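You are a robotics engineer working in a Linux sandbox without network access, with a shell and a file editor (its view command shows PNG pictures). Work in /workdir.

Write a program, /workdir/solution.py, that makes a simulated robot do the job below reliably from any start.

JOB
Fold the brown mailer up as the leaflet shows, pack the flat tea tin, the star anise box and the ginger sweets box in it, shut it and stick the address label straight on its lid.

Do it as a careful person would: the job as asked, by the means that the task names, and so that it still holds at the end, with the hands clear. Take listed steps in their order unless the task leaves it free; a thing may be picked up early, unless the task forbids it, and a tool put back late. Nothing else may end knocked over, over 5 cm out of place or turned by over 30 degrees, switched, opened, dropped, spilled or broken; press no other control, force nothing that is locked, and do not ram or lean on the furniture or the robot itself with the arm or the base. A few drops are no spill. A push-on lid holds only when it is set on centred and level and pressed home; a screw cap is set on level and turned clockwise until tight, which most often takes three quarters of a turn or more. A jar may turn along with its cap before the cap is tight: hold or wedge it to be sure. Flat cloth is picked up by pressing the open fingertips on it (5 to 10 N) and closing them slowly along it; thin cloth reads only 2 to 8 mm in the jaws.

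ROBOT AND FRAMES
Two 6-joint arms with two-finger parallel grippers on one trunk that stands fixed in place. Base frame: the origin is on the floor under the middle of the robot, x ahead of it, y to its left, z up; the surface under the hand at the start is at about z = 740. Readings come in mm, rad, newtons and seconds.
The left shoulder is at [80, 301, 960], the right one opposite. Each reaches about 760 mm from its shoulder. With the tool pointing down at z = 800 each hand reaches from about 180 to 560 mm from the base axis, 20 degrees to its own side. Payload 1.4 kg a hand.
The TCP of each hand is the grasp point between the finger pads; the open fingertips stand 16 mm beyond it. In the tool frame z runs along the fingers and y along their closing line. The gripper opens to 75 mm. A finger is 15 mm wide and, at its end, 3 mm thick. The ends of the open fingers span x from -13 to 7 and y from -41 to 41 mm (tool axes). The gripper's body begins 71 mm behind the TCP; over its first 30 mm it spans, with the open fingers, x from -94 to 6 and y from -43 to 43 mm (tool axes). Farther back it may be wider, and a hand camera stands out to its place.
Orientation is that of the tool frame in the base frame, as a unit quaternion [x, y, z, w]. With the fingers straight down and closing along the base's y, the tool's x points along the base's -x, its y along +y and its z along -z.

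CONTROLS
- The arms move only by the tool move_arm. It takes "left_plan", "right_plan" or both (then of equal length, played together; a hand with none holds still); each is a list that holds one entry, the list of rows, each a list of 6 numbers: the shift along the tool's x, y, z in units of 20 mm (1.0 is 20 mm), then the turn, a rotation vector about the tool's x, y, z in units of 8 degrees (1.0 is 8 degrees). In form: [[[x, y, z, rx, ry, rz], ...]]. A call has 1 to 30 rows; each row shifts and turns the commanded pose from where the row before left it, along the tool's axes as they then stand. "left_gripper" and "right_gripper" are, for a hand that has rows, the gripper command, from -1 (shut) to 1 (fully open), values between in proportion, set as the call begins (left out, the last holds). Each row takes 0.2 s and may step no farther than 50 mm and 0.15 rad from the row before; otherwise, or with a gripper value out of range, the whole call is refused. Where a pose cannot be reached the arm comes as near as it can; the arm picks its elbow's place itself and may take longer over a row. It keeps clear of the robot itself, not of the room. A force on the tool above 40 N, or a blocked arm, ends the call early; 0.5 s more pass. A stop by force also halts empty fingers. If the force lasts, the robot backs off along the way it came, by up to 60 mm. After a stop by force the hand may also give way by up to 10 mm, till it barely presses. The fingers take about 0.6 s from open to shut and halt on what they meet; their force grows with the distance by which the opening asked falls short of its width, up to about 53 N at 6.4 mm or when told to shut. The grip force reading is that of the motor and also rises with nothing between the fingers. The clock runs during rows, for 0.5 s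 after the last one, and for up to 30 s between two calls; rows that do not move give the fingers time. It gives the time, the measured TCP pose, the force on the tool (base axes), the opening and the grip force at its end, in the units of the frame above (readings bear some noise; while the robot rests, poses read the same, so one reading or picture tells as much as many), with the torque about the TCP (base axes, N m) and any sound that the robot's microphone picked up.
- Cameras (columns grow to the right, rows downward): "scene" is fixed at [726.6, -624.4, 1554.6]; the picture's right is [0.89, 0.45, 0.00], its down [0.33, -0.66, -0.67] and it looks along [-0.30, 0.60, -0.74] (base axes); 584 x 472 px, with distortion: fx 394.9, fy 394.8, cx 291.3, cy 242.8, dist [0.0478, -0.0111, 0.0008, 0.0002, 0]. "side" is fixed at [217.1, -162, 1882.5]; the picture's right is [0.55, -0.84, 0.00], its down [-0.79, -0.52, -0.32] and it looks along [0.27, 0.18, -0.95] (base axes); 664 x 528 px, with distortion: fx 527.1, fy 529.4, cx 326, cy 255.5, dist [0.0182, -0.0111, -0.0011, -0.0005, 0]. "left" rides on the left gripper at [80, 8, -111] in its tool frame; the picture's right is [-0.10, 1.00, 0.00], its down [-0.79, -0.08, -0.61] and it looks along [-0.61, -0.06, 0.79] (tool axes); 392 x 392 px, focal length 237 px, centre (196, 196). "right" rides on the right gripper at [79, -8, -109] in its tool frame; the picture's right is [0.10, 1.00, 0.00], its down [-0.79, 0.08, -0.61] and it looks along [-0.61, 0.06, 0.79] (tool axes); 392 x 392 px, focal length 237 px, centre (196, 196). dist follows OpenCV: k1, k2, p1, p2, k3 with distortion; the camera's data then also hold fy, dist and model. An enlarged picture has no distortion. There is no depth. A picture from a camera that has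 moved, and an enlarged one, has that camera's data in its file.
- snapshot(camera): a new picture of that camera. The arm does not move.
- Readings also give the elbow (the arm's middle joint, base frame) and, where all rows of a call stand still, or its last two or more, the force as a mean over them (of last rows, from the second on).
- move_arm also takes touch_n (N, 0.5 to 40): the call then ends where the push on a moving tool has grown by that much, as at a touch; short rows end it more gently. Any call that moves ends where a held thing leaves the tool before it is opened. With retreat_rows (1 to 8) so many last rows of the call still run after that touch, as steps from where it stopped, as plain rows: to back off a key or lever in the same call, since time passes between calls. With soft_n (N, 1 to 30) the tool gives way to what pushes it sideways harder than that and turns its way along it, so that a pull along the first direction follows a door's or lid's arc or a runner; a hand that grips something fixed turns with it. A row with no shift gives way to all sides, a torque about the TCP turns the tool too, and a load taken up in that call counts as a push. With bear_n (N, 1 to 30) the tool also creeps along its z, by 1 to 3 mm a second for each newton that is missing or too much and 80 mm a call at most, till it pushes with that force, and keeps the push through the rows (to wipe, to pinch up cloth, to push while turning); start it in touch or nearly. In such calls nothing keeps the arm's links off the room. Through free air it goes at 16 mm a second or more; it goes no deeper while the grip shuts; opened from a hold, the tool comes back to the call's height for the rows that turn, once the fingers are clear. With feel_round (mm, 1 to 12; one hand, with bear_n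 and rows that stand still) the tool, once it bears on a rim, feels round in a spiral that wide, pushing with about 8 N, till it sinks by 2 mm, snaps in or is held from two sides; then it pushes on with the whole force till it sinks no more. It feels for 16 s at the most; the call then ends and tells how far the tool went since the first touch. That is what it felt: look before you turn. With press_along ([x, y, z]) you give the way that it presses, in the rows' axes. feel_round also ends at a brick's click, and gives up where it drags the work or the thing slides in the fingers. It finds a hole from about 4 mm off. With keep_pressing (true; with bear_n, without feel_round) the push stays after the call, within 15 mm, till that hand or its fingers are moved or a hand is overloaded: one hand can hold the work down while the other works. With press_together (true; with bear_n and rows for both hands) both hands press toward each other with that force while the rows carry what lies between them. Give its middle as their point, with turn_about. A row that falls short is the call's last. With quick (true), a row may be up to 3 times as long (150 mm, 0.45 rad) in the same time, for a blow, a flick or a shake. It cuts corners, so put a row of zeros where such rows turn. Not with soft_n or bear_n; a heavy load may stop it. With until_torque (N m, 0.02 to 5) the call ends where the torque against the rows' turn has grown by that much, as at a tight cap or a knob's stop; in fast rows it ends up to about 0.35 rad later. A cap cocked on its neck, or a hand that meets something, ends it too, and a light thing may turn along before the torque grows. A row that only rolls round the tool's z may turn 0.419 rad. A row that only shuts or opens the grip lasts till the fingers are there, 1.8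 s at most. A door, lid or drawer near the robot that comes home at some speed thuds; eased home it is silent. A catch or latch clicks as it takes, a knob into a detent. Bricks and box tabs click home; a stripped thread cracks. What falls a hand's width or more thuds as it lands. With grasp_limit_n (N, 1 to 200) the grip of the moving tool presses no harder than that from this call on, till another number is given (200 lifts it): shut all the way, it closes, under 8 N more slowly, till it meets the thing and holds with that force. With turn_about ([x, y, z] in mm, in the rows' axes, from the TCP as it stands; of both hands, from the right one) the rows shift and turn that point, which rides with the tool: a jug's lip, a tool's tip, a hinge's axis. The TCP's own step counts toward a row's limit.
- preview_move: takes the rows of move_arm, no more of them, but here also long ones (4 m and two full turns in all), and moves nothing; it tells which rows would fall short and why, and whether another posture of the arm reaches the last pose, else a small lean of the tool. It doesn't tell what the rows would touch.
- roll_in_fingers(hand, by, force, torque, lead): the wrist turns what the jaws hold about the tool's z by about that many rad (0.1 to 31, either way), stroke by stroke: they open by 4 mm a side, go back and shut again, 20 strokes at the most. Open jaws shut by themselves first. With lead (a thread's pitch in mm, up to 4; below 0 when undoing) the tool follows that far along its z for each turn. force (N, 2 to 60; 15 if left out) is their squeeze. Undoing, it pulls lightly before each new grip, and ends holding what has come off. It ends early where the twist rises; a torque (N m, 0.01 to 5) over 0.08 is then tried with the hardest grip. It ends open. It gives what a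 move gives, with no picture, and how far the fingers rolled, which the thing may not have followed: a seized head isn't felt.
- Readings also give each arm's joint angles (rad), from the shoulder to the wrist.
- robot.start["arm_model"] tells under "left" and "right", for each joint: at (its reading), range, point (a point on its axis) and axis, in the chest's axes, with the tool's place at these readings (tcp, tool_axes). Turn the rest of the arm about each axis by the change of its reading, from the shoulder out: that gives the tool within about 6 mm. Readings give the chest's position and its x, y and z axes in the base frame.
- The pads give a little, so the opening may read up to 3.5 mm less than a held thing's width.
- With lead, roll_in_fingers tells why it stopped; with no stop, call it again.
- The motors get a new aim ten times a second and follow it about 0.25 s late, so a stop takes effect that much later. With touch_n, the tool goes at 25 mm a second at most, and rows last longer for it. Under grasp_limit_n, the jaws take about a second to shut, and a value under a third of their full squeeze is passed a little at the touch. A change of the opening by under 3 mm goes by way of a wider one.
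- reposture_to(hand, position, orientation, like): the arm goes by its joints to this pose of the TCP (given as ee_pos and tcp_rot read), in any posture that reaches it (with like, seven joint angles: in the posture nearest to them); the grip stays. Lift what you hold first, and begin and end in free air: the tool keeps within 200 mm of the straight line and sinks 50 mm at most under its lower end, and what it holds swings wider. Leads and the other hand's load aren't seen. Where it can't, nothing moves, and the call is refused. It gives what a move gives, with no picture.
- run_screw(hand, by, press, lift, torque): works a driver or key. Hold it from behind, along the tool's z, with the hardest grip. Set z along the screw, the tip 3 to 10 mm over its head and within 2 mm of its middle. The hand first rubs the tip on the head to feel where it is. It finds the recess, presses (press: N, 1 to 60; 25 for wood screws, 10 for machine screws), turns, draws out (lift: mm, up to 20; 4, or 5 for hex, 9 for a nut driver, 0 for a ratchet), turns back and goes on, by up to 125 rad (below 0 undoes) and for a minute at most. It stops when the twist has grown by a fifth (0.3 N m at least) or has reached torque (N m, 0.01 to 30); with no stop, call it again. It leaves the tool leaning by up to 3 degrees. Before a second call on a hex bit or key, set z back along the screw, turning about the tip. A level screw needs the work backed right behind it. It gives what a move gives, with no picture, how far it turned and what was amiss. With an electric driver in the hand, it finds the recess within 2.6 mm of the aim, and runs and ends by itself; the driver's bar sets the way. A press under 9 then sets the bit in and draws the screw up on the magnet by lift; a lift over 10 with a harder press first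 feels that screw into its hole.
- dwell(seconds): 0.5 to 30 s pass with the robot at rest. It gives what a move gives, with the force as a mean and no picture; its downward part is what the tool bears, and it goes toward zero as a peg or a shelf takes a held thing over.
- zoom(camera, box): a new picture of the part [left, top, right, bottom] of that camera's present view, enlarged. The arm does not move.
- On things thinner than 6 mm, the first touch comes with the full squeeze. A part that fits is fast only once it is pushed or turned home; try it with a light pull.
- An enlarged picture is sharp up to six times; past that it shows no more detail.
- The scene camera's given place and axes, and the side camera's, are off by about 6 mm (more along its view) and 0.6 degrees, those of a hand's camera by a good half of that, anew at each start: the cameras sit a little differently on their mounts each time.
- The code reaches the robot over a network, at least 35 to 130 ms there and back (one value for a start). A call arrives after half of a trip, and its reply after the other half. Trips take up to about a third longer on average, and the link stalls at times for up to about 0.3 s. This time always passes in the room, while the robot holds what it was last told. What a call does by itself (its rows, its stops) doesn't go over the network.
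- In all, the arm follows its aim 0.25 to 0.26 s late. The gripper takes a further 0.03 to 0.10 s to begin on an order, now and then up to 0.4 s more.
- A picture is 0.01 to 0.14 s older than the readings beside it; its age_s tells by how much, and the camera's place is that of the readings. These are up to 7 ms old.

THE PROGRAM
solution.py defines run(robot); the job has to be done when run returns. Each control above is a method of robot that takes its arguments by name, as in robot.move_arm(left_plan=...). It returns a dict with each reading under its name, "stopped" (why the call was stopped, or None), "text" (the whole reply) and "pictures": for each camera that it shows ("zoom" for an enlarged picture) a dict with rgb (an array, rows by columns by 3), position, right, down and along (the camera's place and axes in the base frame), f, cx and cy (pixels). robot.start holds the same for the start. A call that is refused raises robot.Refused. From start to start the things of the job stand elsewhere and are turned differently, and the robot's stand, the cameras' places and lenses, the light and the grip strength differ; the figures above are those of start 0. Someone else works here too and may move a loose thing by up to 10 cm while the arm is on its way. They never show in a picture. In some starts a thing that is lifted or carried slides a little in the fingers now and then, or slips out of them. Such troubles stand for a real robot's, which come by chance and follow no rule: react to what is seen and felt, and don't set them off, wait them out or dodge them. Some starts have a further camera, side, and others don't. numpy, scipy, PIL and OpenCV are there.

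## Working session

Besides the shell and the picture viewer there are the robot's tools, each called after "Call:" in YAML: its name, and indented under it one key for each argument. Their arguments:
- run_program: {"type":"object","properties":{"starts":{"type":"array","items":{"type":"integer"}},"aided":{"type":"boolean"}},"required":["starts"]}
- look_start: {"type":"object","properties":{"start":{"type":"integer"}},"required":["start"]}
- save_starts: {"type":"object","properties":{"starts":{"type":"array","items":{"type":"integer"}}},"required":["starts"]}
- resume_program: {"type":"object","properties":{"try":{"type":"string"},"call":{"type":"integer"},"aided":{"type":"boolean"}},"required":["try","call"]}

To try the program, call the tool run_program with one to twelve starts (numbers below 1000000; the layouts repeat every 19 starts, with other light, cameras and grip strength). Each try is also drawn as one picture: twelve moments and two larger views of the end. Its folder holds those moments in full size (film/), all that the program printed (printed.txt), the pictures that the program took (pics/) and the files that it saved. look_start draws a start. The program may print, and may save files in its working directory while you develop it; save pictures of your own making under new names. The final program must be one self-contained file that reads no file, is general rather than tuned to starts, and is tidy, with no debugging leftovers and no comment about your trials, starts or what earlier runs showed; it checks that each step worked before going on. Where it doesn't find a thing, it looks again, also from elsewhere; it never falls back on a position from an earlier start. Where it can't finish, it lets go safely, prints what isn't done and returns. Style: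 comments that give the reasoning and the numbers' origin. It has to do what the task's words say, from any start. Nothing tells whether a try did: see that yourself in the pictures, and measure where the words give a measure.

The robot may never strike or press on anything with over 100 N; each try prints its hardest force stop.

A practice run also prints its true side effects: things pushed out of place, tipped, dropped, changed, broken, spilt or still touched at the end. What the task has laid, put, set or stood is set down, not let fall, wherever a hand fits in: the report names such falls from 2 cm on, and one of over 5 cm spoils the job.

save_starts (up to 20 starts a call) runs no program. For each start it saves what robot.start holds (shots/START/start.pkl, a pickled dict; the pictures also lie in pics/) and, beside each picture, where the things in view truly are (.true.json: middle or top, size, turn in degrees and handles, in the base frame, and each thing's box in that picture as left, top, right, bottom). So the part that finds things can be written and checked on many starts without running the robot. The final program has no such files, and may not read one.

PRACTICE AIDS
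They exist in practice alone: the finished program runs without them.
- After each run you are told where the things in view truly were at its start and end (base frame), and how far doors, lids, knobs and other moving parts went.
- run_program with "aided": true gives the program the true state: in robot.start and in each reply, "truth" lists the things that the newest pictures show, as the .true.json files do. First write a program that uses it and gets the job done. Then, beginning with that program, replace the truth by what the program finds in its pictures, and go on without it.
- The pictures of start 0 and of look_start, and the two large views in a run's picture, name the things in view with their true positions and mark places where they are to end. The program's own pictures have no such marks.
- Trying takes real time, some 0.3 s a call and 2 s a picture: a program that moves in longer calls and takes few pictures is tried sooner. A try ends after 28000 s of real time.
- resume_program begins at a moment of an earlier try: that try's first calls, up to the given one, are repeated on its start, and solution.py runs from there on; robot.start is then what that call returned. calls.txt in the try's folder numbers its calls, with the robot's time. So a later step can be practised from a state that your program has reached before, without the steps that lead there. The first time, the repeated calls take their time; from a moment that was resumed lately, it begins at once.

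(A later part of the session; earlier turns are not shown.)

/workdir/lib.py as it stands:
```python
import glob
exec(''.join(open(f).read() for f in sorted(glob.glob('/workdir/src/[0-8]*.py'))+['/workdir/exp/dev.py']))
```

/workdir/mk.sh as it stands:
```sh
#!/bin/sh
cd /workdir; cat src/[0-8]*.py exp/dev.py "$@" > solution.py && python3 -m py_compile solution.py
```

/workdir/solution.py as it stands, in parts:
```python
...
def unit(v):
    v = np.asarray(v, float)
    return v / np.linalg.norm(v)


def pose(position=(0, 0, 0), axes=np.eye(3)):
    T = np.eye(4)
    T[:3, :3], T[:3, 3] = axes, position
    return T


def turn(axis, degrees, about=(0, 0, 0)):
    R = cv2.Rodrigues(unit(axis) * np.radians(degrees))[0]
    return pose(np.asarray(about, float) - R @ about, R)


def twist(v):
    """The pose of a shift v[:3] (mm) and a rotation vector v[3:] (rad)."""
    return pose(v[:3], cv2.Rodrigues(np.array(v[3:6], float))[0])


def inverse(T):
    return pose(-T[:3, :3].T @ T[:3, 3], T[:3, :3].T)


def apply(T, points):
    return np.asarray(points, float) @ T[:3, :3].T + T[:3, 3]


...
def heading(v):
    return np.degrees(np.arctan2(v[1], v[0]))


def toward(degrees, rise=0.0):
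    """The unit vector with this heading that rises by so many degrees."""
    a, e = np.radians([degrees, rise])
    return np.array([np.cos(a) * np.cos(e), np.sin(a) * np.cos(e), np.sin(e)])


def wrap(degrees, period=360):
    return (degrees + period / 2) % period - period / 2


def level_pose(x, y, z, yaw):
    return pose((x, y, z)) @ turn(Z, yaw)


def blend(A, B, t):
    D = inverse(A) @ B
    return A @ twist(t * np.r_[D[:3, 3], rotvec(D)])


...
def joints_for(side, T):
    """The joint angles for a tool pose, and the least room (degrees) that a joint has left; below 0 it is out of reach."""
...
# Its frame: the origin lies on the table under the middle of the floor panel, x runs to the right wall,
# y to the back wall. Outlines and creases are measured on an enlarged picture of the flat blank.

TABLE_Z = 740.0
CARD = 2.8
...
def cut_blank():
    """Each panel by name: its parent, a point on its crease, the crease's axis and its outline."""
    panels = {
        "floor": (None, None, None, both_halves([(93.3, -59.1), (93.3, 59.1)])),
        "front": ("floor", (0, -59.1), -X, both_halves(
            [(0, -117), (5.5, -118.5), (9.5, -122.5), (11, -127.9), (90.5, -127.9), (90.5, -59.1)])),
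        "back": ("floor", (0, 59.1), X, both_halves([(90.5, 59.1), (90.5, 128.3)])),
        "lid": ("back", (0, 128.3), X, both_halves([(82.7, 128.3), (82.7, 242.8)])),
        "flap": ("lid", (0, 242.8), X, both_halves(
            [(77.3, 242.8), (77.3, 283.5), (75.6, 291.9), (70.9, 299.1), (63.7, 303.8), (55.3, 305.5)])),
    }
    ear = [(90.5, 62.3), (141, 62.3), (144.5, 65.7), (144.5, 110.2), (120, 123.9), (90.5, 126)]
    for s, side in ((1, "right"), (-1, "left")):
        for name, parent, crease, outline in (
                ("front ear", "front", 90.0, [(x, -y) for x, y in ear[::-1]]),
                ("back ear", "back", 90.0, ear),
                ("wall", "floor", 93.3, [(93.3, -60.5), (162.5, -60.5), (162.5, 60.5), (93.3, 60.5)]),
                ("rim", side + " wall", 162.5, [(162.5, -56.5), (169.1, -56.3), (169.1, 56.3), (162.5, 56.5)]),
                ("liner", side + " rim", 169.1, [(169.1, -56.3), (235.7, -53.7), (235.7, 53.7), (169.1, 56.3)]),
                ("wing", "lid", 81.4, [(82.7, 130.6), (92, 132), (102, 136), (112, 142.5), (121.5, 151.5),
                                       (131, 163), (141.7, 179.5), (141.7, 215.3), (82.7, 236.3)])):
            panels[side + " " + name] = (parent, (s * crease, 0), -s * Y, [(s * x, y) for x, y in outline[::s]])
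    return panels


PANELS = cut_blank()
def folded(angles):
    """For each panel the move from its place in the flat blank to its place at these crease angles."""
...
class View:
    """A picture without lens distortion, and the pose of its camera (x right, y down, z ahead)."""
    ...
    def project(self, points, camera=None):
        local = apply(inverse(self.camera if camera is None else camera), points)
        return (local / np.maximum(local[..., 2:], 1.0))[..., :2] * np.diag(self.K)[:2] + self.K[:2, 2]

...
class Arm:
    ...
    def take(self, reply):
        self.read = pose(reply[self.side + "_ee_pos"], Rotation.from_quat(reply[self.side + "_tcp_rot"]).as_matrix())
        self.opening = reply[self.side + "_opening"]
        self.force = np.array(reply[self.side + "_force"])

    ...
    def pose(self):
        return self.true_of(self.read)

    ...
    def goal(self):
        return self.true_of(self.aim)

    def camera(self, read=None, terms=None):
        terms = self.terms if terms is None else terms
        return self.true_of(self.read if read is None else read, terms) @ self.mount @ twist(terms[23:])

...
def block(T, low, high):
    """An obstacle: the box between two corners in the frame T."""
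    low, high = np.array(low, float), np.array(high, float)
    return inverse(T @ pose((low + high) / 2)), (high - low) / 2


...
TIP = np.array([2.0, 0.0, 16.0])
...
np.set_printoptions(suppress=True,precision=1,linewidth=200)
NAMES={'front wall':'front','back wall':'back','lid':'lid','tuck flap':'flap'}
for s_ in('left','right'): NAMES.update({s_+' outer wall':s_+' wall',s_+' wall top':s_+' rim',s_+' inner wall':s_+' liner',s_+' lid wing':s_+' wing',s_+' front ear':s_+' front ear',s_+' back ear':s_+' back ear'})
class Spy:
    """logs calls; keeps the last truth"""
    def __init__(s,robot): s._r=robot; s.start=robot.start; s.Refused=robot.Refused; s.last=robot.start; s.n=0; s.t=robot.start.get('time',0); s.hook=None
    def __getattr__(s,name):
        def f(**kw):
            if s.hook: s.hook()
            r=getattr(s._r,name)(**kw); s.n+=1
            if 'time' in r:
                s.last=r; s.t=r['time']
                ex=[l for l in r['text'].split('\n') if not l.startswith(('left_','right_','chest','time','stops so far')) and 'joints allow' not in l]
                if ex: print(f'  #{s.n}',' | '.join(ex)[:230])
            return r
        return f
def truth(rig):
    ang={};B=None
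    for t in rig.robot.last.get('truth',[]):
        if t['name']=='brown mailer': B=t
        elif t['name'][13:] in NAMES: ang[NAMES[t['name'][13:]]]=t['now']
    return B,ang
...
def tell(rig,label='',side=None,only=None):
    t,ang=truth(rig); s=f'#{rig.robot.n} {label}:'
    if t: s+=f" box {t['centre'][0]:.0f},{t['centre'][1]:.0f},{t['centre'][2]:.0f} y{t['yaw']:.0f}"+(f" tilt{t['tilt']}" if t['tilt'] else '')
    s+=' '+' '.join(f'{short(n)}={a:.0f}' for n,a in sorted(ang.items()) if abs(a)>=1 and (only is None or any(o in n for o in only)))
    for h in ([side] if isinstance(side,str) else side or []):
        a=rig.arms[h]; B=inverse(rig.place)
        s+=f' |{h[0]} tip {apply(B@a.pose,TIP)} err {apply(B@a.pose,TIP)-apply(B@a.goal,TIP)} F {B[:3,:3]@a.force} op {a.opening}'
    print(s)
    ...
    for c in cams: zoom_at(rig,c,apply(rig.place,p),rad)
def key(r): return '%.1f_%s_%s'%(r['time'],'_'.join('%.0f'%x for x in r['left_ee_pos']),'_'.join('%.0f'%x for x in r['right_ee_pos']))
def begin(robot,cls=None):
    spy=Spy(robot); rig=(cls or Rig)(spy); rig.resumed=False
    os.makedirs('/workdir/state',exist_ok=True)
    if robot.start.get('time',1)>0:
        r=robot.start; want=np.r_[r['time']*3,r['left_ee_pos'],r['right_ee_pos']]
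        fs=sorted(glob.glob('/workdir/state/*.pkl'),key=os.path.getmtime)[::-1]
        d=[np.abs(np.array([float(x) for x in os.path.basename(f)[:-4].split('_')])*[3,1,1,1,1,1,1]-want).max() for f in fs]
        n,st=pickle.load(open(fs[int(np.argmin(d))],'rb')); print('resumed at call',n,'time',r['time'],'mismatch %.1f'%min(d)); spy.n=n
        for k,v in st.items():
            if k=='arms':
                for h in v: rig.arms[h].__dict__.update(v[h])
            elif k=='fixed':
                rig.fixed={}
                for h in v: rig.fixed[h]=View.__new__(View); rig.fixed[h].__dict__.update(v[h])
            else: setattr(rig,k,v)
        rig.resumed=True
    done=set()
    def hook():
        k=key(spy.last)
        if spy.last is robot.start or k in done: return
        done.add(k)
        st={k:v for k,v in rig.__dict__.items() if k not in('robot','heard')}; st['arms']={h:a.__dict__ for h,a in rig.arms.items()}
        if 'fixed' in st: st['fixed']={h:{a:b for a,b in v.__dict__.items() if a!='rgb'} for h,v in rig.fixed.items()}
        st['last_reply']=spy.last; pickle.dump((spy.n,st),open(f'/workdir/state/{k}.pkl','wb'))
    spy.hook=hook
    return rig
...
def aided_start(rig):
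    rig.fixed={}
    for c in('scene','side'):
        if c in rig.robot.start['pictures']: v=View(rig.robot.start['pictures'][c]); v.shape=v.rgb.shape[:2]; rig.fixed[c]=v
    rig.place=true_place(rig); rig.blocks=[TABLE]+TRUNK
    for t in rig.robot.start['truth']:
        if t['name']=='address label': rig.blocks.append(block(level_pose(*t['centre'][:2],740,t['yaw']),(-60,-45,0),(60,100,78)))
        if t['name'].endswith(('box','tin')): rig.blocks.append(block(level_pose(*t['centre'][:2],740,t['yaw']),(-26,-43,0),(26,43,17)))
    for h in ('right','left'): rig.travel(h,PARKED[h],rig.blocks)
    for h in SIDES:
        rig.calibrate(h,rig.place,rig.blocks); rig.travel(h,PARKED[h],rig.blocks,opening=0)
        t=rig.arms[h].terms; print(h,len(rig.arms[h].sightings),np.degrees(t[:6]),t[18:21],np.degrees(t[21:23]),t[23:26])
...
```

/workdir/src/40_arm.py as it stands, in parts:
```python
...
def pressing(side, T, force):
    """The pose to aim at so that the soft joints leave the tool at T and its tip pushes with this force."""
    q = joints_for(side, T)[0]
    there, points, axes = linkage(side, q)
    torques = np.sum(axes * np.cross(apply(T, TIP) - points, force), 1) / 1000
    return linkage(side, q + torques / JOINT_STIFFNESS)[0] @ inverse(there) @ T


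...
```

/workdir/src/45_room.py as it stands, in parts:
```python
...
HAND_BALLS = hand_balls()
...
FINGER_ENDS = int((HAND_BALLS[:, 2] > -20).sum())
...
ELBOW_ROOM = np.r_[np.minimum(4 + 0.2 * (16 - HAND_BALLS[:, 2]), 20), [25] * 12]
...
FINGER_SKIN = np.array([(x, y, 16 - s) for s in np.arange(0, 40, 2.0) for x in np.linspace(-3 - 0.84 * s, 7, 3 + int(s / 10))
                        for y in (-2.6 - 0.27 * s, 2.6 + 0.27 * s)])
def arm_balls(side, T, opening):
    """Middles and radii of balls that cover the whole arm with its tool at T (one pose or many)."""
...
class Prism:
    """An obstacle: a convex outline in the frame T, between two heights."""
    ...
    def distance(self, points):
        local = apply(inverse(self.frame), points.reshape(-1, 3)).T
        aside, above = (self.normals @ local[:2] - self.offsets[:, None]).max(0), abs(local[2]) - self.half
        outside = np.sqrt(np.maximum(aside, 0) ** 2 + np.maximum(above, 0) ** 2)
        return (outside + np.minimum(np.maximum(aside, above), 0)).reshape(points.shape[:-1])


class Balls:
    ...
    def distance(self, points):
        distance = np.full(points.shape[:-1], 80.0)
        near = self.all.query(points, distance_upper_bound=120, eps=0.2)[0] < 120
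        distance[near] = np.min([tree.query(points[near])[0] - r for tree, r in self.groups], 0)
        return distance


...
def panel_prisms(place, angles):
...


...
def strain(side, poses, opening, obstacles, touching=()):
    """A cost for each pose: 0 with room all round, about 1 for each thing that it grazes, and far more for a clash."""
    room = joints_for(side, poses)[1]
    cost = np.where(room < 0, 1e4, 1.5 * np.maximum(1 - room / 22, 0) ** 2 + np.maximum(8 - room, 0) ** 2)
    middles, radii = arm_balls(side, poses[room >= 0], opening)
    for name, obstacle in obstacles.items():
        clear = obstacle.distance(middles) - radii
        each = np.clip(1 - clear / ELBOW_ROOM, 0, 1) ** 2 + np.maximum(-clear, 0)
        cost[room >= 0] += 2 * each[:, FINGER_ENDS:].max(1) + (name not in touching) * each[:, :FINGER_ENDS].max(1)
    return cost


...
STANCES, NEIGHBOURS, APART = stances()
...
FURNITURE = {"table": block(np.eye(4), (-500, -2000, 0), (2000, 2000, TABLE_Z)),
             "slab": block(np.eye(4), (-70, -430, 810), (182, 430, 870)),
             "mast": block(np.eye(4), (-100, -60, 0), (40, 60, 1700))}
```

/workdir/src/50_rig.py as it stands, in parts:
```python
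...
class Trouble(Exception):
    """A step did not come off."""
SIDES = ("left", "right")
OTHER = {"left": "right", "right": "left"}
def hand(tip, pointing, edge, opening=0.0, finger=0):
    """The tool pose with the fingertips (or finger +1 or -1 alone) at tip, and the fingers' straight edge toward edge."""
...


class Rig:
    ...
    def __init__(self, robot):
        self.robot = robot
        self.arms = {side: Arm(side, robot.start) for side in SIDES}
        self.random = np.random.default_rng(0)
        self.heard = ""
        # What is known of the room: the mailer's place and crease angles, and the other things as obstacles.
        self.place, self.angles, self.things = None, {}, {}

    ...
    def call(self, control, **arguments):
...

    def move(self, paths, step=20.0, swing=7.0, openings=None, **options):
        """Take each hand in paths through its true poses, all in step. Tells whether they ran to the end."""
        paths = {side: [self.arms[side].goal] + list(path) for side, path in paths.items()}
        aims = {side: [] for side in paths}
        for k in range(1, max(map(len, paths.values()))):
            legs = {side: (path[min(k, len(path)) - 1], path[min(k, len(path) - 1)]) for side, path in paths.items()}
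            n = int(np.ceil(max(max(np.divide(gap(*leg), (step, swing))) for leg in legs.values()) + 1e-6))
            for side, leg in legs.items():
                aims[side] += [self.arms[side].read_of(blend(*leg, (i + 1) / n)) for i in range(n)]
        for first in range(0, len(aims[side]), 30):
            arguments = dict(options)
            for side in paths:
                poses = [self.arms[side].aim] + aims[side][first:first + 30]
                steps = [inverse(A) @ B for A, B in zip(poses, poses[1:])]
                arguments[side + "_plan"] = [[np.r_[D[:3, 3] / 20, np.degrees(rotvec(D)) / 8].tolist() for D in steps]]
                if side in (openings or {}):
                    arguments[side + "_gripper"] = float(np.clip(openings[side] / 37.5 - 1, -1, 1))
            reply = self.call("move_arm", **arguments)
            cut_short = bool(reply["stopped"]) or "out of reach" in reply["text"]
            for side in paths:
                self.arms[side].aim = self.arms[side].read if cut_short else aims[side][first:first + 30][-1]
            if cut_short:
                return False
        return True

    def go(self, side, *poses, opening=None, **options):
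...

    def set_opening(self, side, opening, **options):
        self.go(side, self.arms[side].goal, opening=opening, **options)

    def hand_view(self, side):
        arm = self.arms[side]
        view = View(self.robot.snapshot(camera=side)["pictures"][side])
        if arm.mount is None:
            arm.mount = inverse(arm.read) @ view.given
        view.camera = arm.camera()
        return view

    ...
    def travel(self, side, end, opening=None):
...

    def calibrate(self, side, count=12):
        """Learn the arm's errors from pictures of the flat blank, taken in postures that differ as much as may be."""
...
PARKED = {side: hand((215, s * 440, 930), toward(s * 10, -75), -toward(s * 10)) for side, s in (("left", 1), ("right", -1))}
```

```bash
cd /workdir && cat > src/60_hands.py <<'E'


# ---------------------------------------------------------------- what the hands do to the card

def springs_back_to(angle):
    """Where a crease comes to rest after it was held at this angle for CREEP seconds; its first 12 degrees are elastic."""
    return 0.66 * (angle - 12)


CREEP = 8.0
OUTER, INNER = -1, 1


def touch_poses(frame, panel, spot, face, gap=0.0):
    """For each stance, the pose at which the shut fingers touch one face of a panel, their tips over spot.

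    Where the fingers cross the panel's edge and touch with their side, the tips stand off the face; that costs.
    """
    prism = Prism(np.eye(4), PANELS[panel][3], 0, CARD)
    skin = (FINGER_SKIN - TIP) @ np.swapaxes(frame[:3, :3].T @ STANCES, 1, 2)
    over = ((skin[..., :2] + spot) @ prism.normals.T - prism.offsets).max(2) < 0
    heights = np.where(over, -face * skin[..., 2], -9)
    stand_off, contact = heights.max(1), skin[np.arange(len(skin)), heights.argmax(1)]
    tips = apply(frame, (*spot, CARD / 2) + np.outer(face * (CARD / 2 + stand_off + gap), Z))
    sunk = np.maximum(TABLE_Z - tips[:, 2] - (STANCES[:, 2] @ (FINGER_SKIN - TIP).T).min(1), 0)
    cost = (stand_off / 16) ** 2 + np.sum((contact[:, :2] / 45) ** 2, 1) + (sunk / 2) ** 2
    return pose(tips + np.outer(sunk, Z) - STANCES @ TIP, STANCES), cost


def drawn_back(T, distance):
    """Along the middle of the fingers' taper, so that they stay within the room they took up."""
    return T @ pose(distance * unit((-0.36, 0, -1)))


def cheapest_way(costs):
    """One stance for each station, such that their costs and the turning between them are least."""
    total, came_from = costs[0], []
    for cost in costs[1:]:
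        ways = total[NEIGHBOURS] + 0.12 * (APART > 0) + (APART / 40) ** 2
        came_from.append(NEIGHBOURS[np.arange(len(total)), ways.argmin(1)])
        total = ways.min(1) + cost
    way = [int(total.argmin())]
    for links in came_from[::-1]:
        way.append(links[way[-1]])
    return way[::-1]


class Hands(Rig):
    def checked(self, side, costs, what):
        note("plan", side, what, np.round(costs, 1))
        if max(costs) > 30:
            raise Trouble(f"the {side} hand has no room to {what}")

    def press_pose(self, side, panel, spots, states=(), lean=35.0):
        """Where to press a panel on the table, leaning away from the other hand and clear of the mailer in all states."""
        frame = self.place @ folded(self.angles)[panel]
        poses, cost = map(np.concatenate, zip(*[touch_poses(frame, panel, spot, INNER) for spot in spots]))
        wish = toward(-100 if side == "right" else 100, 90 - lean)
        cost += 6 * (1 - poses[:, :3, :3] @ unit((-0.36, 0, -1)) @ wish)
        worst = np.zeros(len(cost))
        for k, state in enumerate([(self.place, self.angles), *states[::-2]]):
            keep = np.argsort(cost + worst)[:500 if k > 1 else 2500]
            poses, cost = poses[keep], cost[keep]
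            worst = np.maximum(worst[keep], strain(side, poses, 0, self.obstacles(side, *state), (panel, "table")))
        best = np.argmin(cost + worst)
        self.checked(side, [(cost + worst)[best]], f"hold the {panel} down")
        return poses[best]

    def hold(self, side, panel, spots, states=(), force=15.0, lean=35.0):
        self.let_go(side)
        T = self.press_pose(side, panel, spots, states, lean)
        self.travel(side, drawn_back(T, 20), opening=0)
        self.go(side, pose(4 * Z) @ T, T, pressing(side, T, -force * Z), step=7, swing=3)
        self.holding[side] = T

    def let_go(self, side):
        if side in self.holding:
            T = self.arms[side].pose
            del self.holding[side]
            self.go(side, T, pose(4 * Z) @ T, drawn_back(T, 25), step=12)

    def park(self, *sides):
        for side in sides:
            self.let_go(side)
            self.travel(side, PARKED[side])

    def sweep(self, side, panel, spots, states, push, back_to=0, face=OUTER, wait=CREEP):
        """Push a panel through a run of states (place, angles) with the shut fingers, wait, and ease it back to a station.

        The first state is the panel's rest; spots are where the fingers touch it first and later; push is the force needed.
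        """
        stations, forces = [], []
        for k, (place, angles) in enumerate(states):
            frame = place @ folded(angles)[panel]
            poses, cost = touch_poses(frame, panel, spots[min(k, len(spots) - 1)], face, gap=0 if k else 3.0)
            cost[cost < 9] += strain(side, poses[cost < 9], 0, self.obstacles(side, place, angles), (panel, "table"))
            cost[cost >= 9] *= 1.5
            stations.append((poses, cost))
            forces.append(-face * push * min(k, 1) * frame[:3, 2])
        way = cheapest_way([cost for _, cost in stations])
        self.checked(side, [cost[i] for (_, cost), i in zip(stations, way)], f"fold the {panel}")
        path = [poses[i] for (poses, _), i in zip(stations, way)]
        note("path", path)
        self.travel(side, drawn_back(path[0], 25), opening=0)
        self.go(side, path[0], step=8)
        note("under", side)
        self.go(side, *[pressing(side, T, force) for T, force in zip(path, forces)], step=10, swing=5)
        note("swept", side)
        if wait:
            self.call("dwell", seconds=wait)
        self.go(side, *path[back_to:][::-1], drawn_back(path[back_to], 25), step=16)

    def pry_wing(self, side, s, overtravel):
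        """Lift a wing off the table by the friction of one fingertip against its cut edge, till the crease takes a set."""
        def path(skew, dip, finger, press):
            pointing = toward(90 + s * 90 + skew, -dip)
            edge = finger * np.cross(pointing, Z)
            arc = [(8, 76), (-0.4, 70)] + [(a, 60.3 - press * (1 - a / 110)) for a in range(0, 46, 5)]
            return [self.place @ hand((s * (81.4 + r * np.cos(np.radians(a))), 197, 1 + r * np.sin(np.radians(a))),
                                      pointing, edge, 24, finger) for a, r in arc]

        obstacles = self.obstacles(side)
        choices = [(skew, dip, finger) for skew in range(-30, 31, 6) for dip in (30, 35, 40) for finger in (1, -1)]
        costs = [strain(side, np.array(path(*c, overtravel))[::2], 24, obstacles, obstacles).max()
                 + (c[0] / 22) ** 2 + ((c[1] - 33) / 9) ** 2 for c in choices]
        self.checked(side, [min(costs)], "lift a wing")
        note("pry", choices[int(np.argmin(costs))])
        way = path(*choices[int(np.argmin(costs))], overtravel)
        self.travel(side, way[0], opening=24)
        self.go(side, way[1], way[2], step=4)
        note("push", side)
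        self.go(side, *way[3:], *6 * way[-1:], step=6)
        note("up", side)
        self.go(side, way[-1] @ pose(-35 * Z), step=12)

    def drag(self, goal):
        """One stroke of sliding the flat blank to a place, under the fingertips of both hands."""
        poses = {}
        for side, s in (("left", 1), ("right", -1)):
            wish = apply(inverse(blend(self.place, goal, 0.5)), (430, goal[1, 3] + s * 125, TABLE_Z))[:2]
            _, panel, spot = min((np.linalg.norm(spot - wish), name, tuple(spot)) for name, spot in PRESS_SPOTS)
            self.hold(side, panel, [spot], force=9, lean=20)
            poses[side] = self.arms[side].pose
        steps = [blend(self.place, goal, t) @ inverse(self.place) for t in np.linspace(0.1, 1, 10)]
        ends = {side: [pose(apply(D @ T, TIP) - apply(T, TIP)) @ T for D in steps] for side, T in poses.items()}
        self.move({side: [pressing(side, T, -9 * Z) for T in ends[side]] for side in SIDES}, step=12)
        # The soft wrists trail behind: make up for that, then take the side load off again.
        for _ in range(3):
            lags = {side: (apply(ends[side][-1], TIP) - apply(arm.pose, TIP)) * (1, 1, 0) for side, arm in self.arms.items()}
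            note("lag", lags)
            if max(map(np.linalg.norm, lags.values())) > 3:
                self.move({side: [pose(lags[side]) @ arm.goal] for side, arm in self.arms.items()}, step=6)
        self.move({side: [pressing(side, arm.pose, -9 * Z)] for side, arm in self.arms.items()})
        for side in SIDES:
            self.let_go(side)


PRESS_SPOTS = [(name, np.array([x, y], float)) for name, panel in PANELS.items()
               for x in range(-225, 226, 15) for y in range(-120, 300, 15)
               if cv2.pointPolygonTest(np.array(panel[3], np.float32), (x, y), True) > 16]
E
sed -i 's/        self.heard = ""$/        self.heard = ""\n        self.holding = {}/' src/50_rig.py
cat > src/70_fold.py <<'E'


# ---------------------------------------------------------------- folding the tray

SIGN = {"left": -1, "right": 1}


class Folder(Hands):
    def bent(self, **angles):
        return self.place, {**self.angles, **{name.replace("_", " "): a for name, a in angles.items()}}

    def tipped(self, panel, angles):
        """The state in which a panel next to the floor stays flat on the table and all the rest rises."""
        angles = {**self.angles, **angles}
        return self.place @ inverse(folded(angles)[panel]), angles

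    def lift_wing(self, side):
        s, wing = SIGN[side], side + " wing"
        for overtravel in (10, 12, 8, 14, 10, 12):
            self.hold(OTHER[side], "lid", [(-s * x, 195) for x in (0, 25, 50)], force=16)
            self.pry_wing(side, s, overtravel)
            self.look({wing: 12})
            if self.angles[wing] > 7.5:
                return
        raise Trouble("no edge of the blank came off the table")

    def start_front(self, side):
        s, wing = SIGN[side], side + " wing"
        sag = {wing: self.angles[wing] + 5, "lid": 3, "back": 6}
        states = [self.bent()] + [self.tipped("front", {**sag, "front": a}) for a in range(0, 46, 5)]
        states[1:1] = [self.bent(**{name: (a + self.angles.get(name, 0)) / 2 for name, a in sag.items()})]
        self.hold(OTHER[side], "front", [(s * 30, -80)], states)
        self.sweep(side, wing, [(s * x, 197) for x in (134, 128, 122)], states, 1.7)
        self.look({"front": 20})

    def fold_back(self, side):
        s, wing = SIGN[side], side + " wing"
        rest = self.angles[wing]
        states = [self.bent(), self.bent(**{wing: rest + 3, "lid": 2, "back": 4})]
        states += [self.bent(**{wing: rest + 6, "lid": 6, "back": a}) for a in np.linspace(12, 140, 14)]
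        self.hold(OTHER[side], "floor", [(-s * x, y) for x, y in ((40, -10), (20, -10))], states, force=18, lean=50)
        self.sweep(side, wing, [(s * x, 197) for x in (134, 128, 120)], states, 2.4, back_to=7)
        self.look({"back": 84})

    def fold_front(self, side):
        s = SIGN[side]
        for spot, end in (((-s * 30, -20), 105), ((-s * 35, 18), 140)):
            states = [self.bent(front=a) for a in np.linspace(self.angles["front"], end, 8)]
            self.hold(OTHER[side], "floor", [spot], states, force=18, lean=45)
            back_to = sum(angles["front"] < springs_back_to(end) - 6 for _, angles in states[1:])
            self.sweep(side, "front", [(s * 35, -118), (s * 35, -114)], states, 6, back_to, wait=CREEP * (end > 120))
            self.look({"front": springs_back_to(end)})
E
cat > exp/dev.py <<'E'

# ======== development harness
import pickle,time,os,glob,io,itertools
np.set_printoptions(suppress=True,precision=1,linewidth=200)
NAMES={'front wall':'front','back wall':'back','lid':'lid','tuck flap':'flap'}
for s_ in('left','right'): NAMES.update({s_+' outer wall':s_+' wall',s_+' wall top':s_+' rim',s_+' inner wall':s_+' liner',s_+' lid wing':s_+' wing',s_+' front ear':s_+' front ear',s_+' back ear':s_+' back ear'})
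DRY=False; RIG=None; QUIET=set(); PEEK=set(); ANG={}
class Spy:
    """logs calls; keeps the last truth"""
    def __init__(s,robot): s._r=robot; s.start=robot.start; s.Refused=robot.Refused; s.last=robot.start; s.n=0; s.t=robot.start.get('time',0); s.hook=None
    def __getattr__(s,name):
        def f(**kw):
            if s.hook: s.hook()
            r=getattr(s._r,name)(**kw); s.n+=1
            if 'time' in r:
                s.last=r; s.t=r['time']; ANG.update(truth(RIG)[1])
                ex=[l for l in r['text'].split('\n') if l and not l.startswith(('left_','right_','chest','time','stops so far')) and 'joints allow' not in l]
                if ex: print(f'  #{s.n}',' | '.join(ex).replace(' (the readings are from after the stop); the commanded pose is now the measured one','')[:200])
            return r
        return f
def truth(rig):
    ang={};B=None
    for t in rig.robot.last.get('truth',[]):
        if t['name']=='brown mailer': B=t
        elif t['name'][13:] in NAMES: ang[NAMES[t['name'][13:]]]=t['now']
    return B,ang
def thing(rig,name): return next((t for t in rig.robot.last.get('truth',[]) if name in t['name']),None)
def true_place(rig):
    t,ang=truth(rig); F=folded(ang)
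    P=[(np.zeros(2),t['centre'][:2])]
    for u in rig.robot.last['truth']:
        n=NAMES.get(u['name'][13:])
        if n:
            p=PANELS[n][0]; ok=True
            while p!='floor': ok&=p in ang; p=PANELS[p][0]
            if ok: P.append((apply(F[n],(*PANELS[n][1],1.4))[:2]+(apply(F[n],[0,{'ear':94.3*(-1 if 'front' in n else 1),'ing':184.3}.get(n[-3:],0),0])-apply(F[n],[0,0,0]))[:2],u['pivot'][:2]))
    a=np.array([p[0] for p in P]);b=np.array([p[1] for p in P])
    r=least_squares(lambda x:np.r_[(apply(level_pose(x[0],x[1],0,x[2]),np.c_[a,0*a[:,0]])[:,:2]-b).ravel(),wrap(x[2]-t['yaw'])],[*t['centre'][:2],t['yaw']])
    return level_pose(r.x[0],r.x[1],740,r.x[2])
def short(n): return ''.join(w[0].upper() for w in n.split()[:-1])+n.split()[-1]
def fmt(v): return ','.join('%.0f'%x for x in v)
TOLD={}
def tell(rig,label='',side=None,full=False):
    if DRY: return
    t,ang=truth(rig); s=f'#{rig.robot.n} {label}:'
    if t:
        b=f" box {fmt(t['centre'])} y{t['yaw']:.0f}"+(f" tilt{t['tilt']}" if t['tilt'] else '')
        if full or b.replace('742','741')!=TOLD.get('box'): s+=b
        TOLD['box']=b.replace('742','741')
    for n,a in sorted(ANG.items()):
        if abs(a-(0 if full else TOLD.get(n,0)))>=1: s+=f' {short(n)}={a:.0f}'; TOLD[n]=a
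    for h in ([side] if isinstance(side,str) else side or []):
        a=rig.arms[h]; B=inverse(rig.place)
        s+=f' |{h[0]} tip {fmt(apply(B@a.pose,TIP))} err {fmt(apply(B@a.pose,TIP)-apply(B@a.goal,TIP))} F {fmt(B[:3,:3]@a.force)}'+(f' op {a.opening}' if a.opening else '')
    print(s)
def stance(T):
    z=T[:3,2]; hd=heading(z); dip=np.degrees(np.arcsin(-z[2])); A=aimed((0,0,0),hd,dip)
    return '%.0f/%.0f/%.0f'%(hd,dip,np.degrees(np.arctan2(T[:3,0]@A[:3,1],T[:3,0]@A[:3,0])))
def note(label,*a):
    if label in PEEK and not DRY: peek(RIG)
    if label in QUIET: return
    if label=='path': print('   ',' '.join(k for k,_ in itertools.groupby(map(stance,a[0]))))
    elif label=='plan': print('   ',a[0][0],a[1],'cost max %.1f at %d, mean %.1f'%(max(a[2]),np.argmax(a[2]),np.mean(a[2])))
    elif len(a)==1 and isinstance(a[0],(str,tuple)) and (a[0] in SIDES or a[0]==SIDES): tell(RIG,label,a[0])
    else: print('   ',label,*a)
def zoom_at(rig,name,P,rad):
    v=rig.fixed[name]; u=v.project(P); w=v.K[0,0]*rad/np.linalg.norm(P-v.camera[:3,3]); H,W=v.shape
    return rig.robot.zoom(camera=name,box=[float(np.clip(x,0,m)) for x,m in zip([u[0]-w*1.24,u[1]-w,u[0]+w*1.24,u[1]+w],[W,H,W,H])])
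def peek(rig,p=(0,20,70),rad=200,cams=('scene',)):
    for c in cams: zoom_at(rig,c,apply(rig.place,p),rad)
def key(r): return '%.1f_%s_%s'%(r['time'],'_'.join('%.0f'%x for x in r['left_ee_pos']),'_'.join('%.0f'%x for x in r['right_ee_pos']))
def freeze(o):
    if isinstance(o,dict): return {k:freeze(v) for k,v in o.items()}
    if isinstance(o,(list,tuple)): return type(o)(map(freeze,o))
    if type(o).__name__ in('Arm','View','Prism'): return {'__c':type(o).__name__,**freeze({k:v for k,v in o.__dict__.items() if k!='rgb'})}
    return o
def thaw(o):
    if isinstance(o,dict):
        d={k:thaw(v) for k,v in o.items()}
        if '__c' not in d: return d
        c=globals()[d.pop('__c')]; x=c.__new__(c); x.__dict__.update(d); return x
    if isinstance(o,(list,tuple)): return type(o)(map(thaw,o))
    return o
def begin(robot,cls):
    global RIG
    spy=Spy(robot); RIG=rig=cls(spy); rig.resumed=False
    if robot.start.get('time',1)>0:
        r=robot.start; want=np.r_[r['time']*3,r['left_ee_pos'],r['right_ee_pos']]
        fs=glob.glob('/workdir/state/%d.*.pkl'%(r['time']-.45))+glob.glob('/workdir/state/%d.*.pkl'%(r['time']+.45))
        fs=sorted(fs or glob.glob('/workdir/state/*.pkl'),key=os.path.getmtime)[::-1]
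        d=[np.abs(np.array([float(x) for x in os.path.basename(f)[:-4].split('_')])*[3,1,1,1,1,1,1]-want).max() for f in fs]
        n,st=pickle.load(open(fs[int(np.argmin(d))],'rb')); spy.n=n
        if min(d)>1: print('resumed at call',n,'time',r['time'],'mismatch %.1f'%min(d))
        st=thaw(st); ANG.update(st.pop('ANG')); TOLD.update(ANG); st.pop('last_reply'); rig.__dict__.update(st); rig.resumed=True
    done=set()
    def hook(force=False):
        k=key(spy.last)
        if DRY or spy.last is robot.start or (k in done and not force): return
        done.add(k)
        st=freeze({k:v for k,v in rig.__dict__.items() if k not in('robot','heard')})
        st['last_reply']={k:v for k,v in spy.last.items() if k!='text'}; st['ANG']=ANG; pickle.dump((spy.n,st),open(f'/workdir/state/{k}.pkl','wb'))
    spy.hook=hook
    return rig
def mark(rig,label='mark'):
    rig.call('dwell',seconds=0.5); rig.robot.hook(); tell(rig,'== '+label+' t=%.0f'%rig.robot.t,full=label=='end')
def aimed(tip,hd,dip,roll=0): return hand(tip,toward(hd,-dip),toward(hd,90-dip))@turn(Z,roll,TIP)
class Aided:
    def look(self,expected={}):
        self.angles={**self.angles,**expected}
        if not DRY: self.angles.update(truth(self)[1]); self.place=true_place(self); tell(self,'look'); self.true_things()
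    def true_things(self):
        for t in self.robot.last['truth']:
            if t['name']=='address label': self.things.setdefault('feeder',block(level_pose(*t['centre'][:2],740,t['yaw']),(-60,-45,0),(60,100,78)))
            if t['name'].endswith(('box','tin')): self.things[t['name']]=block(level_pose(*t['centre'],t['yaw']),-np.array(t['size'])/2,np.array(t['size'])/2)
    def aided_start(rig):
        rig.fixed={}
        for c in('scene','side'):
            if c in rig.robot.start['pictures']: v=View(rig.robot.start['pictures'][c]); v.shape=v.rgb.shape[:2]; rig.fixed[c]=v
        rig.look(); rig.park('right','left')
        for h in SIDES: rig.calibrate(h); rig.travel(h,PARKED[h],opening=0)
E
cat > dry.py <<'E'
"""dry.py RUN[:START] CALL : run solution.py against ideal kinematics from a saved state"""
import sys,re
exec(open('solution.py').read()); DRY=True
t=[float(l.split()[1]) for l in open(glob.glob(f'runs/{int(sys.argv[1].split(":")[0]):03d}_*'+('t'+sys.argv[1].split(":")[1] if ':' in sys.argv[1] else ''))[0]+'/calls.txt') if l.split()[0]==sys.argv[2]][0]
fs=[f for f in glob.glob('state/*.pkl') if abs(float(os.path.basename(f).split('_')[0])-t)<0.45 and pickle.load(open(f,'rb'))[0]==int(sys.argv[2])]
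n,st=pickle.load(open(max(fs,key=os.path.getmtime),'rb')); st=thaw(st)
class Mock:
    class Refused(Exception): pass
    def __init__(s):
        s.T={h:st['arms'][h].read for h in SIDES}; s.op={h:st['arms'][h].opening for h in SIDES}; s.t=t; s.n=n
        s.truth=st['last_reply'].get('truth',[]); s.start=s.reply(); s.T={h:st['arms'][h].aim for h in SIDES}
    def reply(s):
        r={'time':s.t,'text':'','stopped':None,'truth':s.truth,'pictures':{}}
        for h in SIDES: r.update({h+'_ee_pos':s.T[h][:3,3],h+'_tcp_rot':Rotation.from_matrix(s.T[h][:3,:3]).as_quat(),h+'_opening':s.op[h],h+'_force':[0,0,0]})
        return r
    def move_arm(s,**k):
        s.n+=1; w={}
        for i in range(len((k.get('left_plan') or k['right_plan'])[0])):
            for h in SIDES:
                if h+'_plan' in k:
                    r=np.array(k[h+'_plan'][0][i]); assert np.linalg.norm(r[:3])<2.5 and np.linalg.norm(r[3:])<1.074,r
                    s.T[h]=s.T[h]@twist(np.r_[r[:3]*20,np.radians(r[3:]*8)])
                    if h+'_gripper' in k: s.op[h]=round((k[h+'_gripper']+1)*37.5,1)
                    v=joints_for(h,s.T[h])[1]
                    if v<0: w[h+' room']=min(w.get(h+' room',0),round(v,1))
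            s.t+=.2
        if w: print(f'  !! #{s.n}',{a:float(b) for a,b in w.items()})
        s.t+=.6; return s.reply()
    def dwell(s,seconds): s.n+=1; s.t+=seconds; return s.reply()
    def zoom(s,**k): s.n+=1; return {}
t0=time.time(); m=Mock(); run(m); print('dry ok: %d calls, %.0f s, cpu %.0f'%(m.n-n,m.t-t,time.time()-t0))
E
rm -r state; mkdir state
cat > exp/a.py <<'E'
class J(Aided,Folder): pass
def run(robot):
    rig=begin(robot,J); rig.aided_start(); mark(rig,'calibrated')
    rig.drag(level_pose(400,20,740,-85)); rig.look(); mark(rig,'placed')
E
./mk.sh exp/a.py
```

```text
(no output)
```

Call:
run_program:
  starts: [5]
  aided: true

```text
start 5: the program ran to its end; ended at 159 s after 69 calls; force stops 0; side effects: none; picture: runs/019_start5/film.png
truly, at the start (base frame, mm): brown mailer middle [351.0, 77.0, 741.0], turned -101.0 degrees; flat tea tin middle [357.0, 367.0, 748.0], turned 117.0 degrees; brown mailer inside top [355.0, 76.0, 743.0], turned -101.0 degrees; star anise box middle [500.0, 462.0, 748.0], turned 99.0 degrees; ginger sweets box middle [573.0, 297.0, 748.0], turned -51.0 degrees; address label middle [387.0, -320.0, 815.0], turned -79.0 degrees; brown mailer right front ear middle [238.0, -20.0, 741.0], turned to -0.0 degrees (shut 90.0, open 0.0); brown mailer left inner wall middle [390.0, 276.0, 741.0], turned to 0.0 degrees (shut 90.0, open 0.0); brown mailer right outer wall middle [327.0, -49.0, 741.0], turned to -0.0 degrees (shut 90.0, open 0.0); brown mailer right wall top middle [319.0, -86.0, 741.0], turned to 0.0 degrees (shut 90.0, open 0.0); brown mailer left wall top middle [383.0, 239.0, 741.0], turned to 0.0 degrees (shut 90.0, open 0.0); brown mailer front wall middle [259.0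, 94.0, 741.0], turned to 0.0 degrees (shut 90.0, open 0.0); brown mailer right inner wall middle [312.0, -123.0, 741.0], turned to 0.0 degrees (shut 90.0, open 0.0); brown mailer left outer wall middle [375.0, 202.0, 741.0], turned to -0.0 degrees (shut 90.0, open 0.0); brown mailer left front ear middle [283.0, 208.0, 741.0], turned to -0.0 degrees (shut 90.0, open 0.0); brown mailer right back ear middle [419.0, -55.0, 741.0], turned to 0.0 degrees (shut 90.0, open 0.0)
truly, at the end (base frame, mm): brown mailer middle [392.0, 29.0, 742.0], turned -88.0 degrees; flat tea tin middle [357.0, 367.0, 748.0], turned 117.0 degrees; brown mailer inside top [396.0, 29.0, 743.0], turned -88.0 degrees; star anise box middle [500.0, 462.0, 748.0], turned 99.0 degrees; ginger sweets box middle [573.0, 297.0, 748.0], turned -51.0 degrees; address label middle [387.0, -320.0, 815.0], turned -79.0 degrees; brown mailer left outer wall middle [388.0, 157.0, 741.0], turned to -0.0 degrees (shut 90.0, open 0.0); brown mailer right wall top middle [397.0, -136.0, 742.0], turned to 0.4 degrees (shut 90.0, open 0.0); brown mailer left wall top middle [386.0, 195.0, 742.0], turned to 1.0 degrees (shut 90.0, open 0.0); brown mailer right outer wall middle [396.0, -99.0, 741.0], turned to -0.0 degrees (shut 90.0, open 0.0); brown mailer right back ear middle [487.0, -84.0, 742.0], turned to 0.0 degrees (shut 90.0, open 0.0); brown mailer right inner wall middle [398.0, -174.0, 742.0], turned to -0.0 degrees (shut 90.0, open 0.0); brown mailer left back ear middle [480.0, 148.0, 742.0], turned to 0.2 degrees (shut 90.0, open 0.0); brown mailer left inner wall middle [385.0, 232.0, 742.0], turned to -0.0 degrees (shut 90.0, open 0.0); brown mailer left front ear middle [296.0, 143.0, 742.0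], turned to 0.0 degrees (shut 90.0, open 0.0); brown mailer right front ear middle [303.0, -90.0, 742.0], turned to 0.0 degrees (shut 90.0, open 0.0)
truly, parts that move: brown mailer right front ear turns from 90 (shut) to 0 (open) degrees: -0 at the start, -0 to -0 on the way, 0 at the end; brown mailer left inner wall turns from 90 (shut) to 0 (open) degrees: 0 at the start, 0 to 0 on the way, -0 at the end; brown mailer right outer wall turns from 90 (shut) to 0 (open) degrees: -0 at the start, -0.1 to -0 on the way, -0 at the end; brown mailer right wall top turns from 90 (shut) to 0 (open) degrees: 0 at the start, 0 to 0.4 on the way, 0.4 at the end; brown mailer left wall top turns from 90 (shut) to 0 (open) degrees: 0 at the start, 0 to 1.1 on the way, 1 at the end; brown mailer front wall turns from 90 (shut) to 0 (open) degrees: 0 at the start, 0 to 0 on the way, 0 at the end; brown mailer right inner wall turns from 90 (shut) to 0 (open) degrees: 0 at the start, 0 to 0 on the way, -0 at the end; brown mailer left outer wall turns from 90 (shut) to 0 (open) degrees: -0 at the start, -0 to -0 on the way, -0 at the end
#0 look: box 351,77,741 y-101
  #6 left hand out of reach, approached as far as the arm can: row 3 (row 3: the arm would meet the robot's body; short by 3.0 mm and 0.052 rad)
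#57 == calibrated t=136:
    l hold the left wall down cost max 0.0 at 0, mean 0.0
    r hold the right wall down cost max 0.0 at 0, mean 0.0
    lag {'left': array([  6.2, -16.6,   0. ]), 'right': array([24.6, -9.5,  0. ])}
    lag {'left': array([ 1.3, -3.3,  0. ]), 'right': array([2.7, 2.4, 0. ])}
    lag {'left': array([ 1.3, -2.7,  0. ]), 'right': array([2.5, 2. , 0. ])}
#68 look: box 392,29,742 y-88 Lrim=1
#69 == placed t=159:
```

```bash
cd /workdir && cat > exp/a.py <<'E'
class J(Aided,Folder): pass
def run(robot):
    rig=begin(robot,J); PEEK.add('swept')
    rig.lift_wing('left'); mark(rig,'wing')
    rig.start_front('left'); mark(rig,'front started')
    rig.fold_back('left'); mark(rig,'back')
    rig.fold_front('left'); mark(rig,'end')
E
./mk.sh exp/a.py; python3 dry.py 19 69
```

```text
    r hold the lid down cost max 0.0 at 0, mean 0.0
    l lift a wing cost max 0.6 at 0, mean 0.6
    pry (12, 35, 1)
    r hold the front down cost max 0.1 at 0, mean 0.1
    l fold the left wing cost max 5.9 at 0, mean 1.0
    -63/32/105 -72/43/105 -78/32/105 -72/21/105 -69/10/90 -69/10/75 -69/10/60 -86/21/45
    r hold the floor down cost max 43.3 at 0, mean 43.3Traceback (most recent call last):
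  File "/workdir/dry.py", line 31, in <module>
    t0=time.time(); m=Mock(); run(m); print('dry ok: %d calls, %.0f s, cpu %.0f'%(m.n-n,m.t-t,time.time()-t0))
                              ~~~^^^
  File "<string>", line 1035, in run
  File "<string>", line 898, in fold_back
  File "<string>", line 768, in hold
  File "<string>", line 763, in press_pose
  File "<string>", line 749, in checked
Trouble: the right hand has no room to hold the floor down
```

```bash
cd /workdir && cat >> exp/dev.py <<'E'
def why(side,T,obstacles,opening=0):
    m,r=arm_balls(side,T,opening); s=f'{stance(T)} room {joints_for(side,T)[1]:.0f}'
    for n,o in obstacles.items():
        c=o.distance(m)-r; i=np.argmin(np.where(c<0,c,c/ELBOW_ROOM))
        if c[i]<0.5*ELBOW_ROOM[i]: s+=f' | {n} {c[i]:.0f}@'+(fmt(HAND_BALLS[i,[0,2]]) if i<len(HAND_BALLS) else f'arm{i-len(HAND_BALLS)}')
    return s
E
python3 - <<'E'
from lib import *
B=level_pose(392,29,740,-88)
for spot in ((40,-10),(55,-15),(70,-15),(55,-25)):
  for bk in (140,130,120):
    ob={**FURNITURE,**panel_prisms(B,{'front':20,'back':bk,'lid':6})}
    P,c=touch_poses(B,'floor',spot,INNER); c+=strain('right',P,0,ob,('floor','table')); i=c.argmin(); print(spot,bk,c[i].round(1),why('right',P[i],ob))
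E
```

```text
(40, -10) 140 25.3 60/78/150 room 58 | floor 0@4,14 | back 5@-1,-28 | lid -11@-5,-54
(40, -10) 130 5.5 63/32/105 room 21 | slab 12@arm11 | floor 0@4,14 | front 8@-56,-80 | lid 4@arm0 | flap 9@arm0 | right front ear 9@-56,-80 | right wing 4@-8,-80
(40, -10) 120 0.6 0/43/90 room 49 | floor -0@4,14
(55, -15) 140 21.2 0/90/90 room 40 | floor -0@4,14 | back 3@-37,-28 | lid -9@-5,-54
(55, -15) 130 3.2 63/32/120 room 23 | floor 1@4,14 | lid 8@-56,-80 | right wing 2@-8,-80
(55, -15) 120 0.5 0/43/90 room 49 | floor -0@4,14
(70, -15) 140 21.8 0/90/90 room 42 | floor -0@4,14 | back 3@-37,-28 | lid -9@-5,-54 | right wing 8@-5,-54
(70, -15) 130 2.9 63/32/120 room 22 | floor 1@4,14 | right wing 2@-8,-80
(70, -15) 120 0.5 36/43/-75 room 16 | floor -0@-3,14
(55, -25) 140 20.8 180/78/-90 room 25 | floor 0@4,14 | back 4@-52,-41 | lid -9@-52,-41
(55, -25) 130 2.3 63/32/120 room 21 | slab 12@arm11 | floor 1@4,14 | right front ear 10@-8,-80 | right wing 9@-8,-80
(55, -25) 120 0.6 18/43/105 room 42 | floor 0@4,14
```

```bash
cd /workdir && python3 - <<'E'
import re
def sub(f,a,b):
    s=open(f).read(); assert s.count(a)==1,(a,s.count(a)); open(f,'w').write(s.replace(a,b))
open('ed.py','w').write('''def sub(f,a,b):
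    import glob
    f=glob.glob('/workdir/src/%s*'%f)[0] if f[0].isdigit() else f
    s=open(f).read(); assert s.count(a)==1,(a,s.count(a)); open(f,'w').write(s.replace(a,b))
def between(f,a,b,new):
    import glob
    f=glob.glob('/workdir/src/%s*'%f)[0] if f[0].isdigit() else f
    s=open(f).read(); i=s.index(a); j=s.index(b,i) if b else len(s); open(f,'w').write(s[:i]+new+s[j:])
''')
sub('src/45_room.py','''        each = np.clip(1 - clear / ELBOW_ROOM, 0, 1) ** 2 + np.maximum(-clear, 0)
        cost[room >= 0] += 2 * each[:, FINGER_ENDS:].max(1) + (name not in touching) * each[:, :FINGER_ENDS].max(1)
''','''        clear[:, :FINGER_ENDS] += 99 * (name in touching)
        near = np.clip(1 - clear / ELBOW_ROOM, 0, 1) ** 2
        cost[room >= 0] += 2 * near[:, FINGER_ENDS:].max(1) + near[:, :FINGER_ENDS].max(1) + np.maximum(-clear, 0).sum(1)
''')
sub('src/60_hands.py',"face=OUTER, wait=CREEP):","face=OUTER, wait=CREEP, held_to=None):")
sub('src/60_hands.py','''        self.go(side, *[pressing(side, T, force) for T, force in zip(path, forces)], step=10, swing=5)
''','''        aims = [pressing(side, T, force) for T, force in zip(path, forces)]
        self.go(side, *aims[:held_to], step=10, swing=5)
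        if held_to:
            note("held", side)
            rest, self.angles = self.angles, states[held_to - 1][1]
            self.park(OTHER[side])
            self.angles = rest
            note("free", side)
            self.go(side, *aims[held_to:], step=10, swing=5)
''')
sub('src/70_fold.py',"((40, -10), (20, -10))], states,","((40, -10), (20, -10))], states[:-2],")
sub('src/70_fold.py',"back_to=7)","back_to=7, held_to=-2)")
E
./mk.sh exp/a.py; python3 dry.py 19 69
```

```text
    r hold the lid down cost max 0.0 at 0, mean 0.0
    l lift a wing cost max 0.6 at 0, mean 0.6
    pry (12, 35, 1)
    r hold the front down cost max 0.1 at 0, mean 0.1
    l fold the left wing cost max 5.9 at 0, mean 1.0
    -63/32/105 -72/43/105 -78/32/105 -72/21/105 -69/10/90 -69/10/75 -69/10/60 -86/21/45
    r hold the floor down cost max 2.6 at 0, mean 2.6
    l fold the left wing cost max 5.9 at 0, mean 0.7
    -63/32/105 -78/32/105 -72/21/105 -69/10/90 -69/10/75 -86/21/60 -94/32/60
    r hold the floor down cost max 5.6 at 0, mean 5.6
    l fold the front cost max 14.8 at 0, mean 2.4
    0/54/-105 0/66/-90 -23/54/-105 -36/43/-105
    r hold the floor down cost max 5.0 at 0, mean 5.0
    l fold the front cost max 0.3 at 0, mean 0.1
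    -36/43/-135 -47/32/-150
dry ok: 47 calls, 146 s, cpu 15
```

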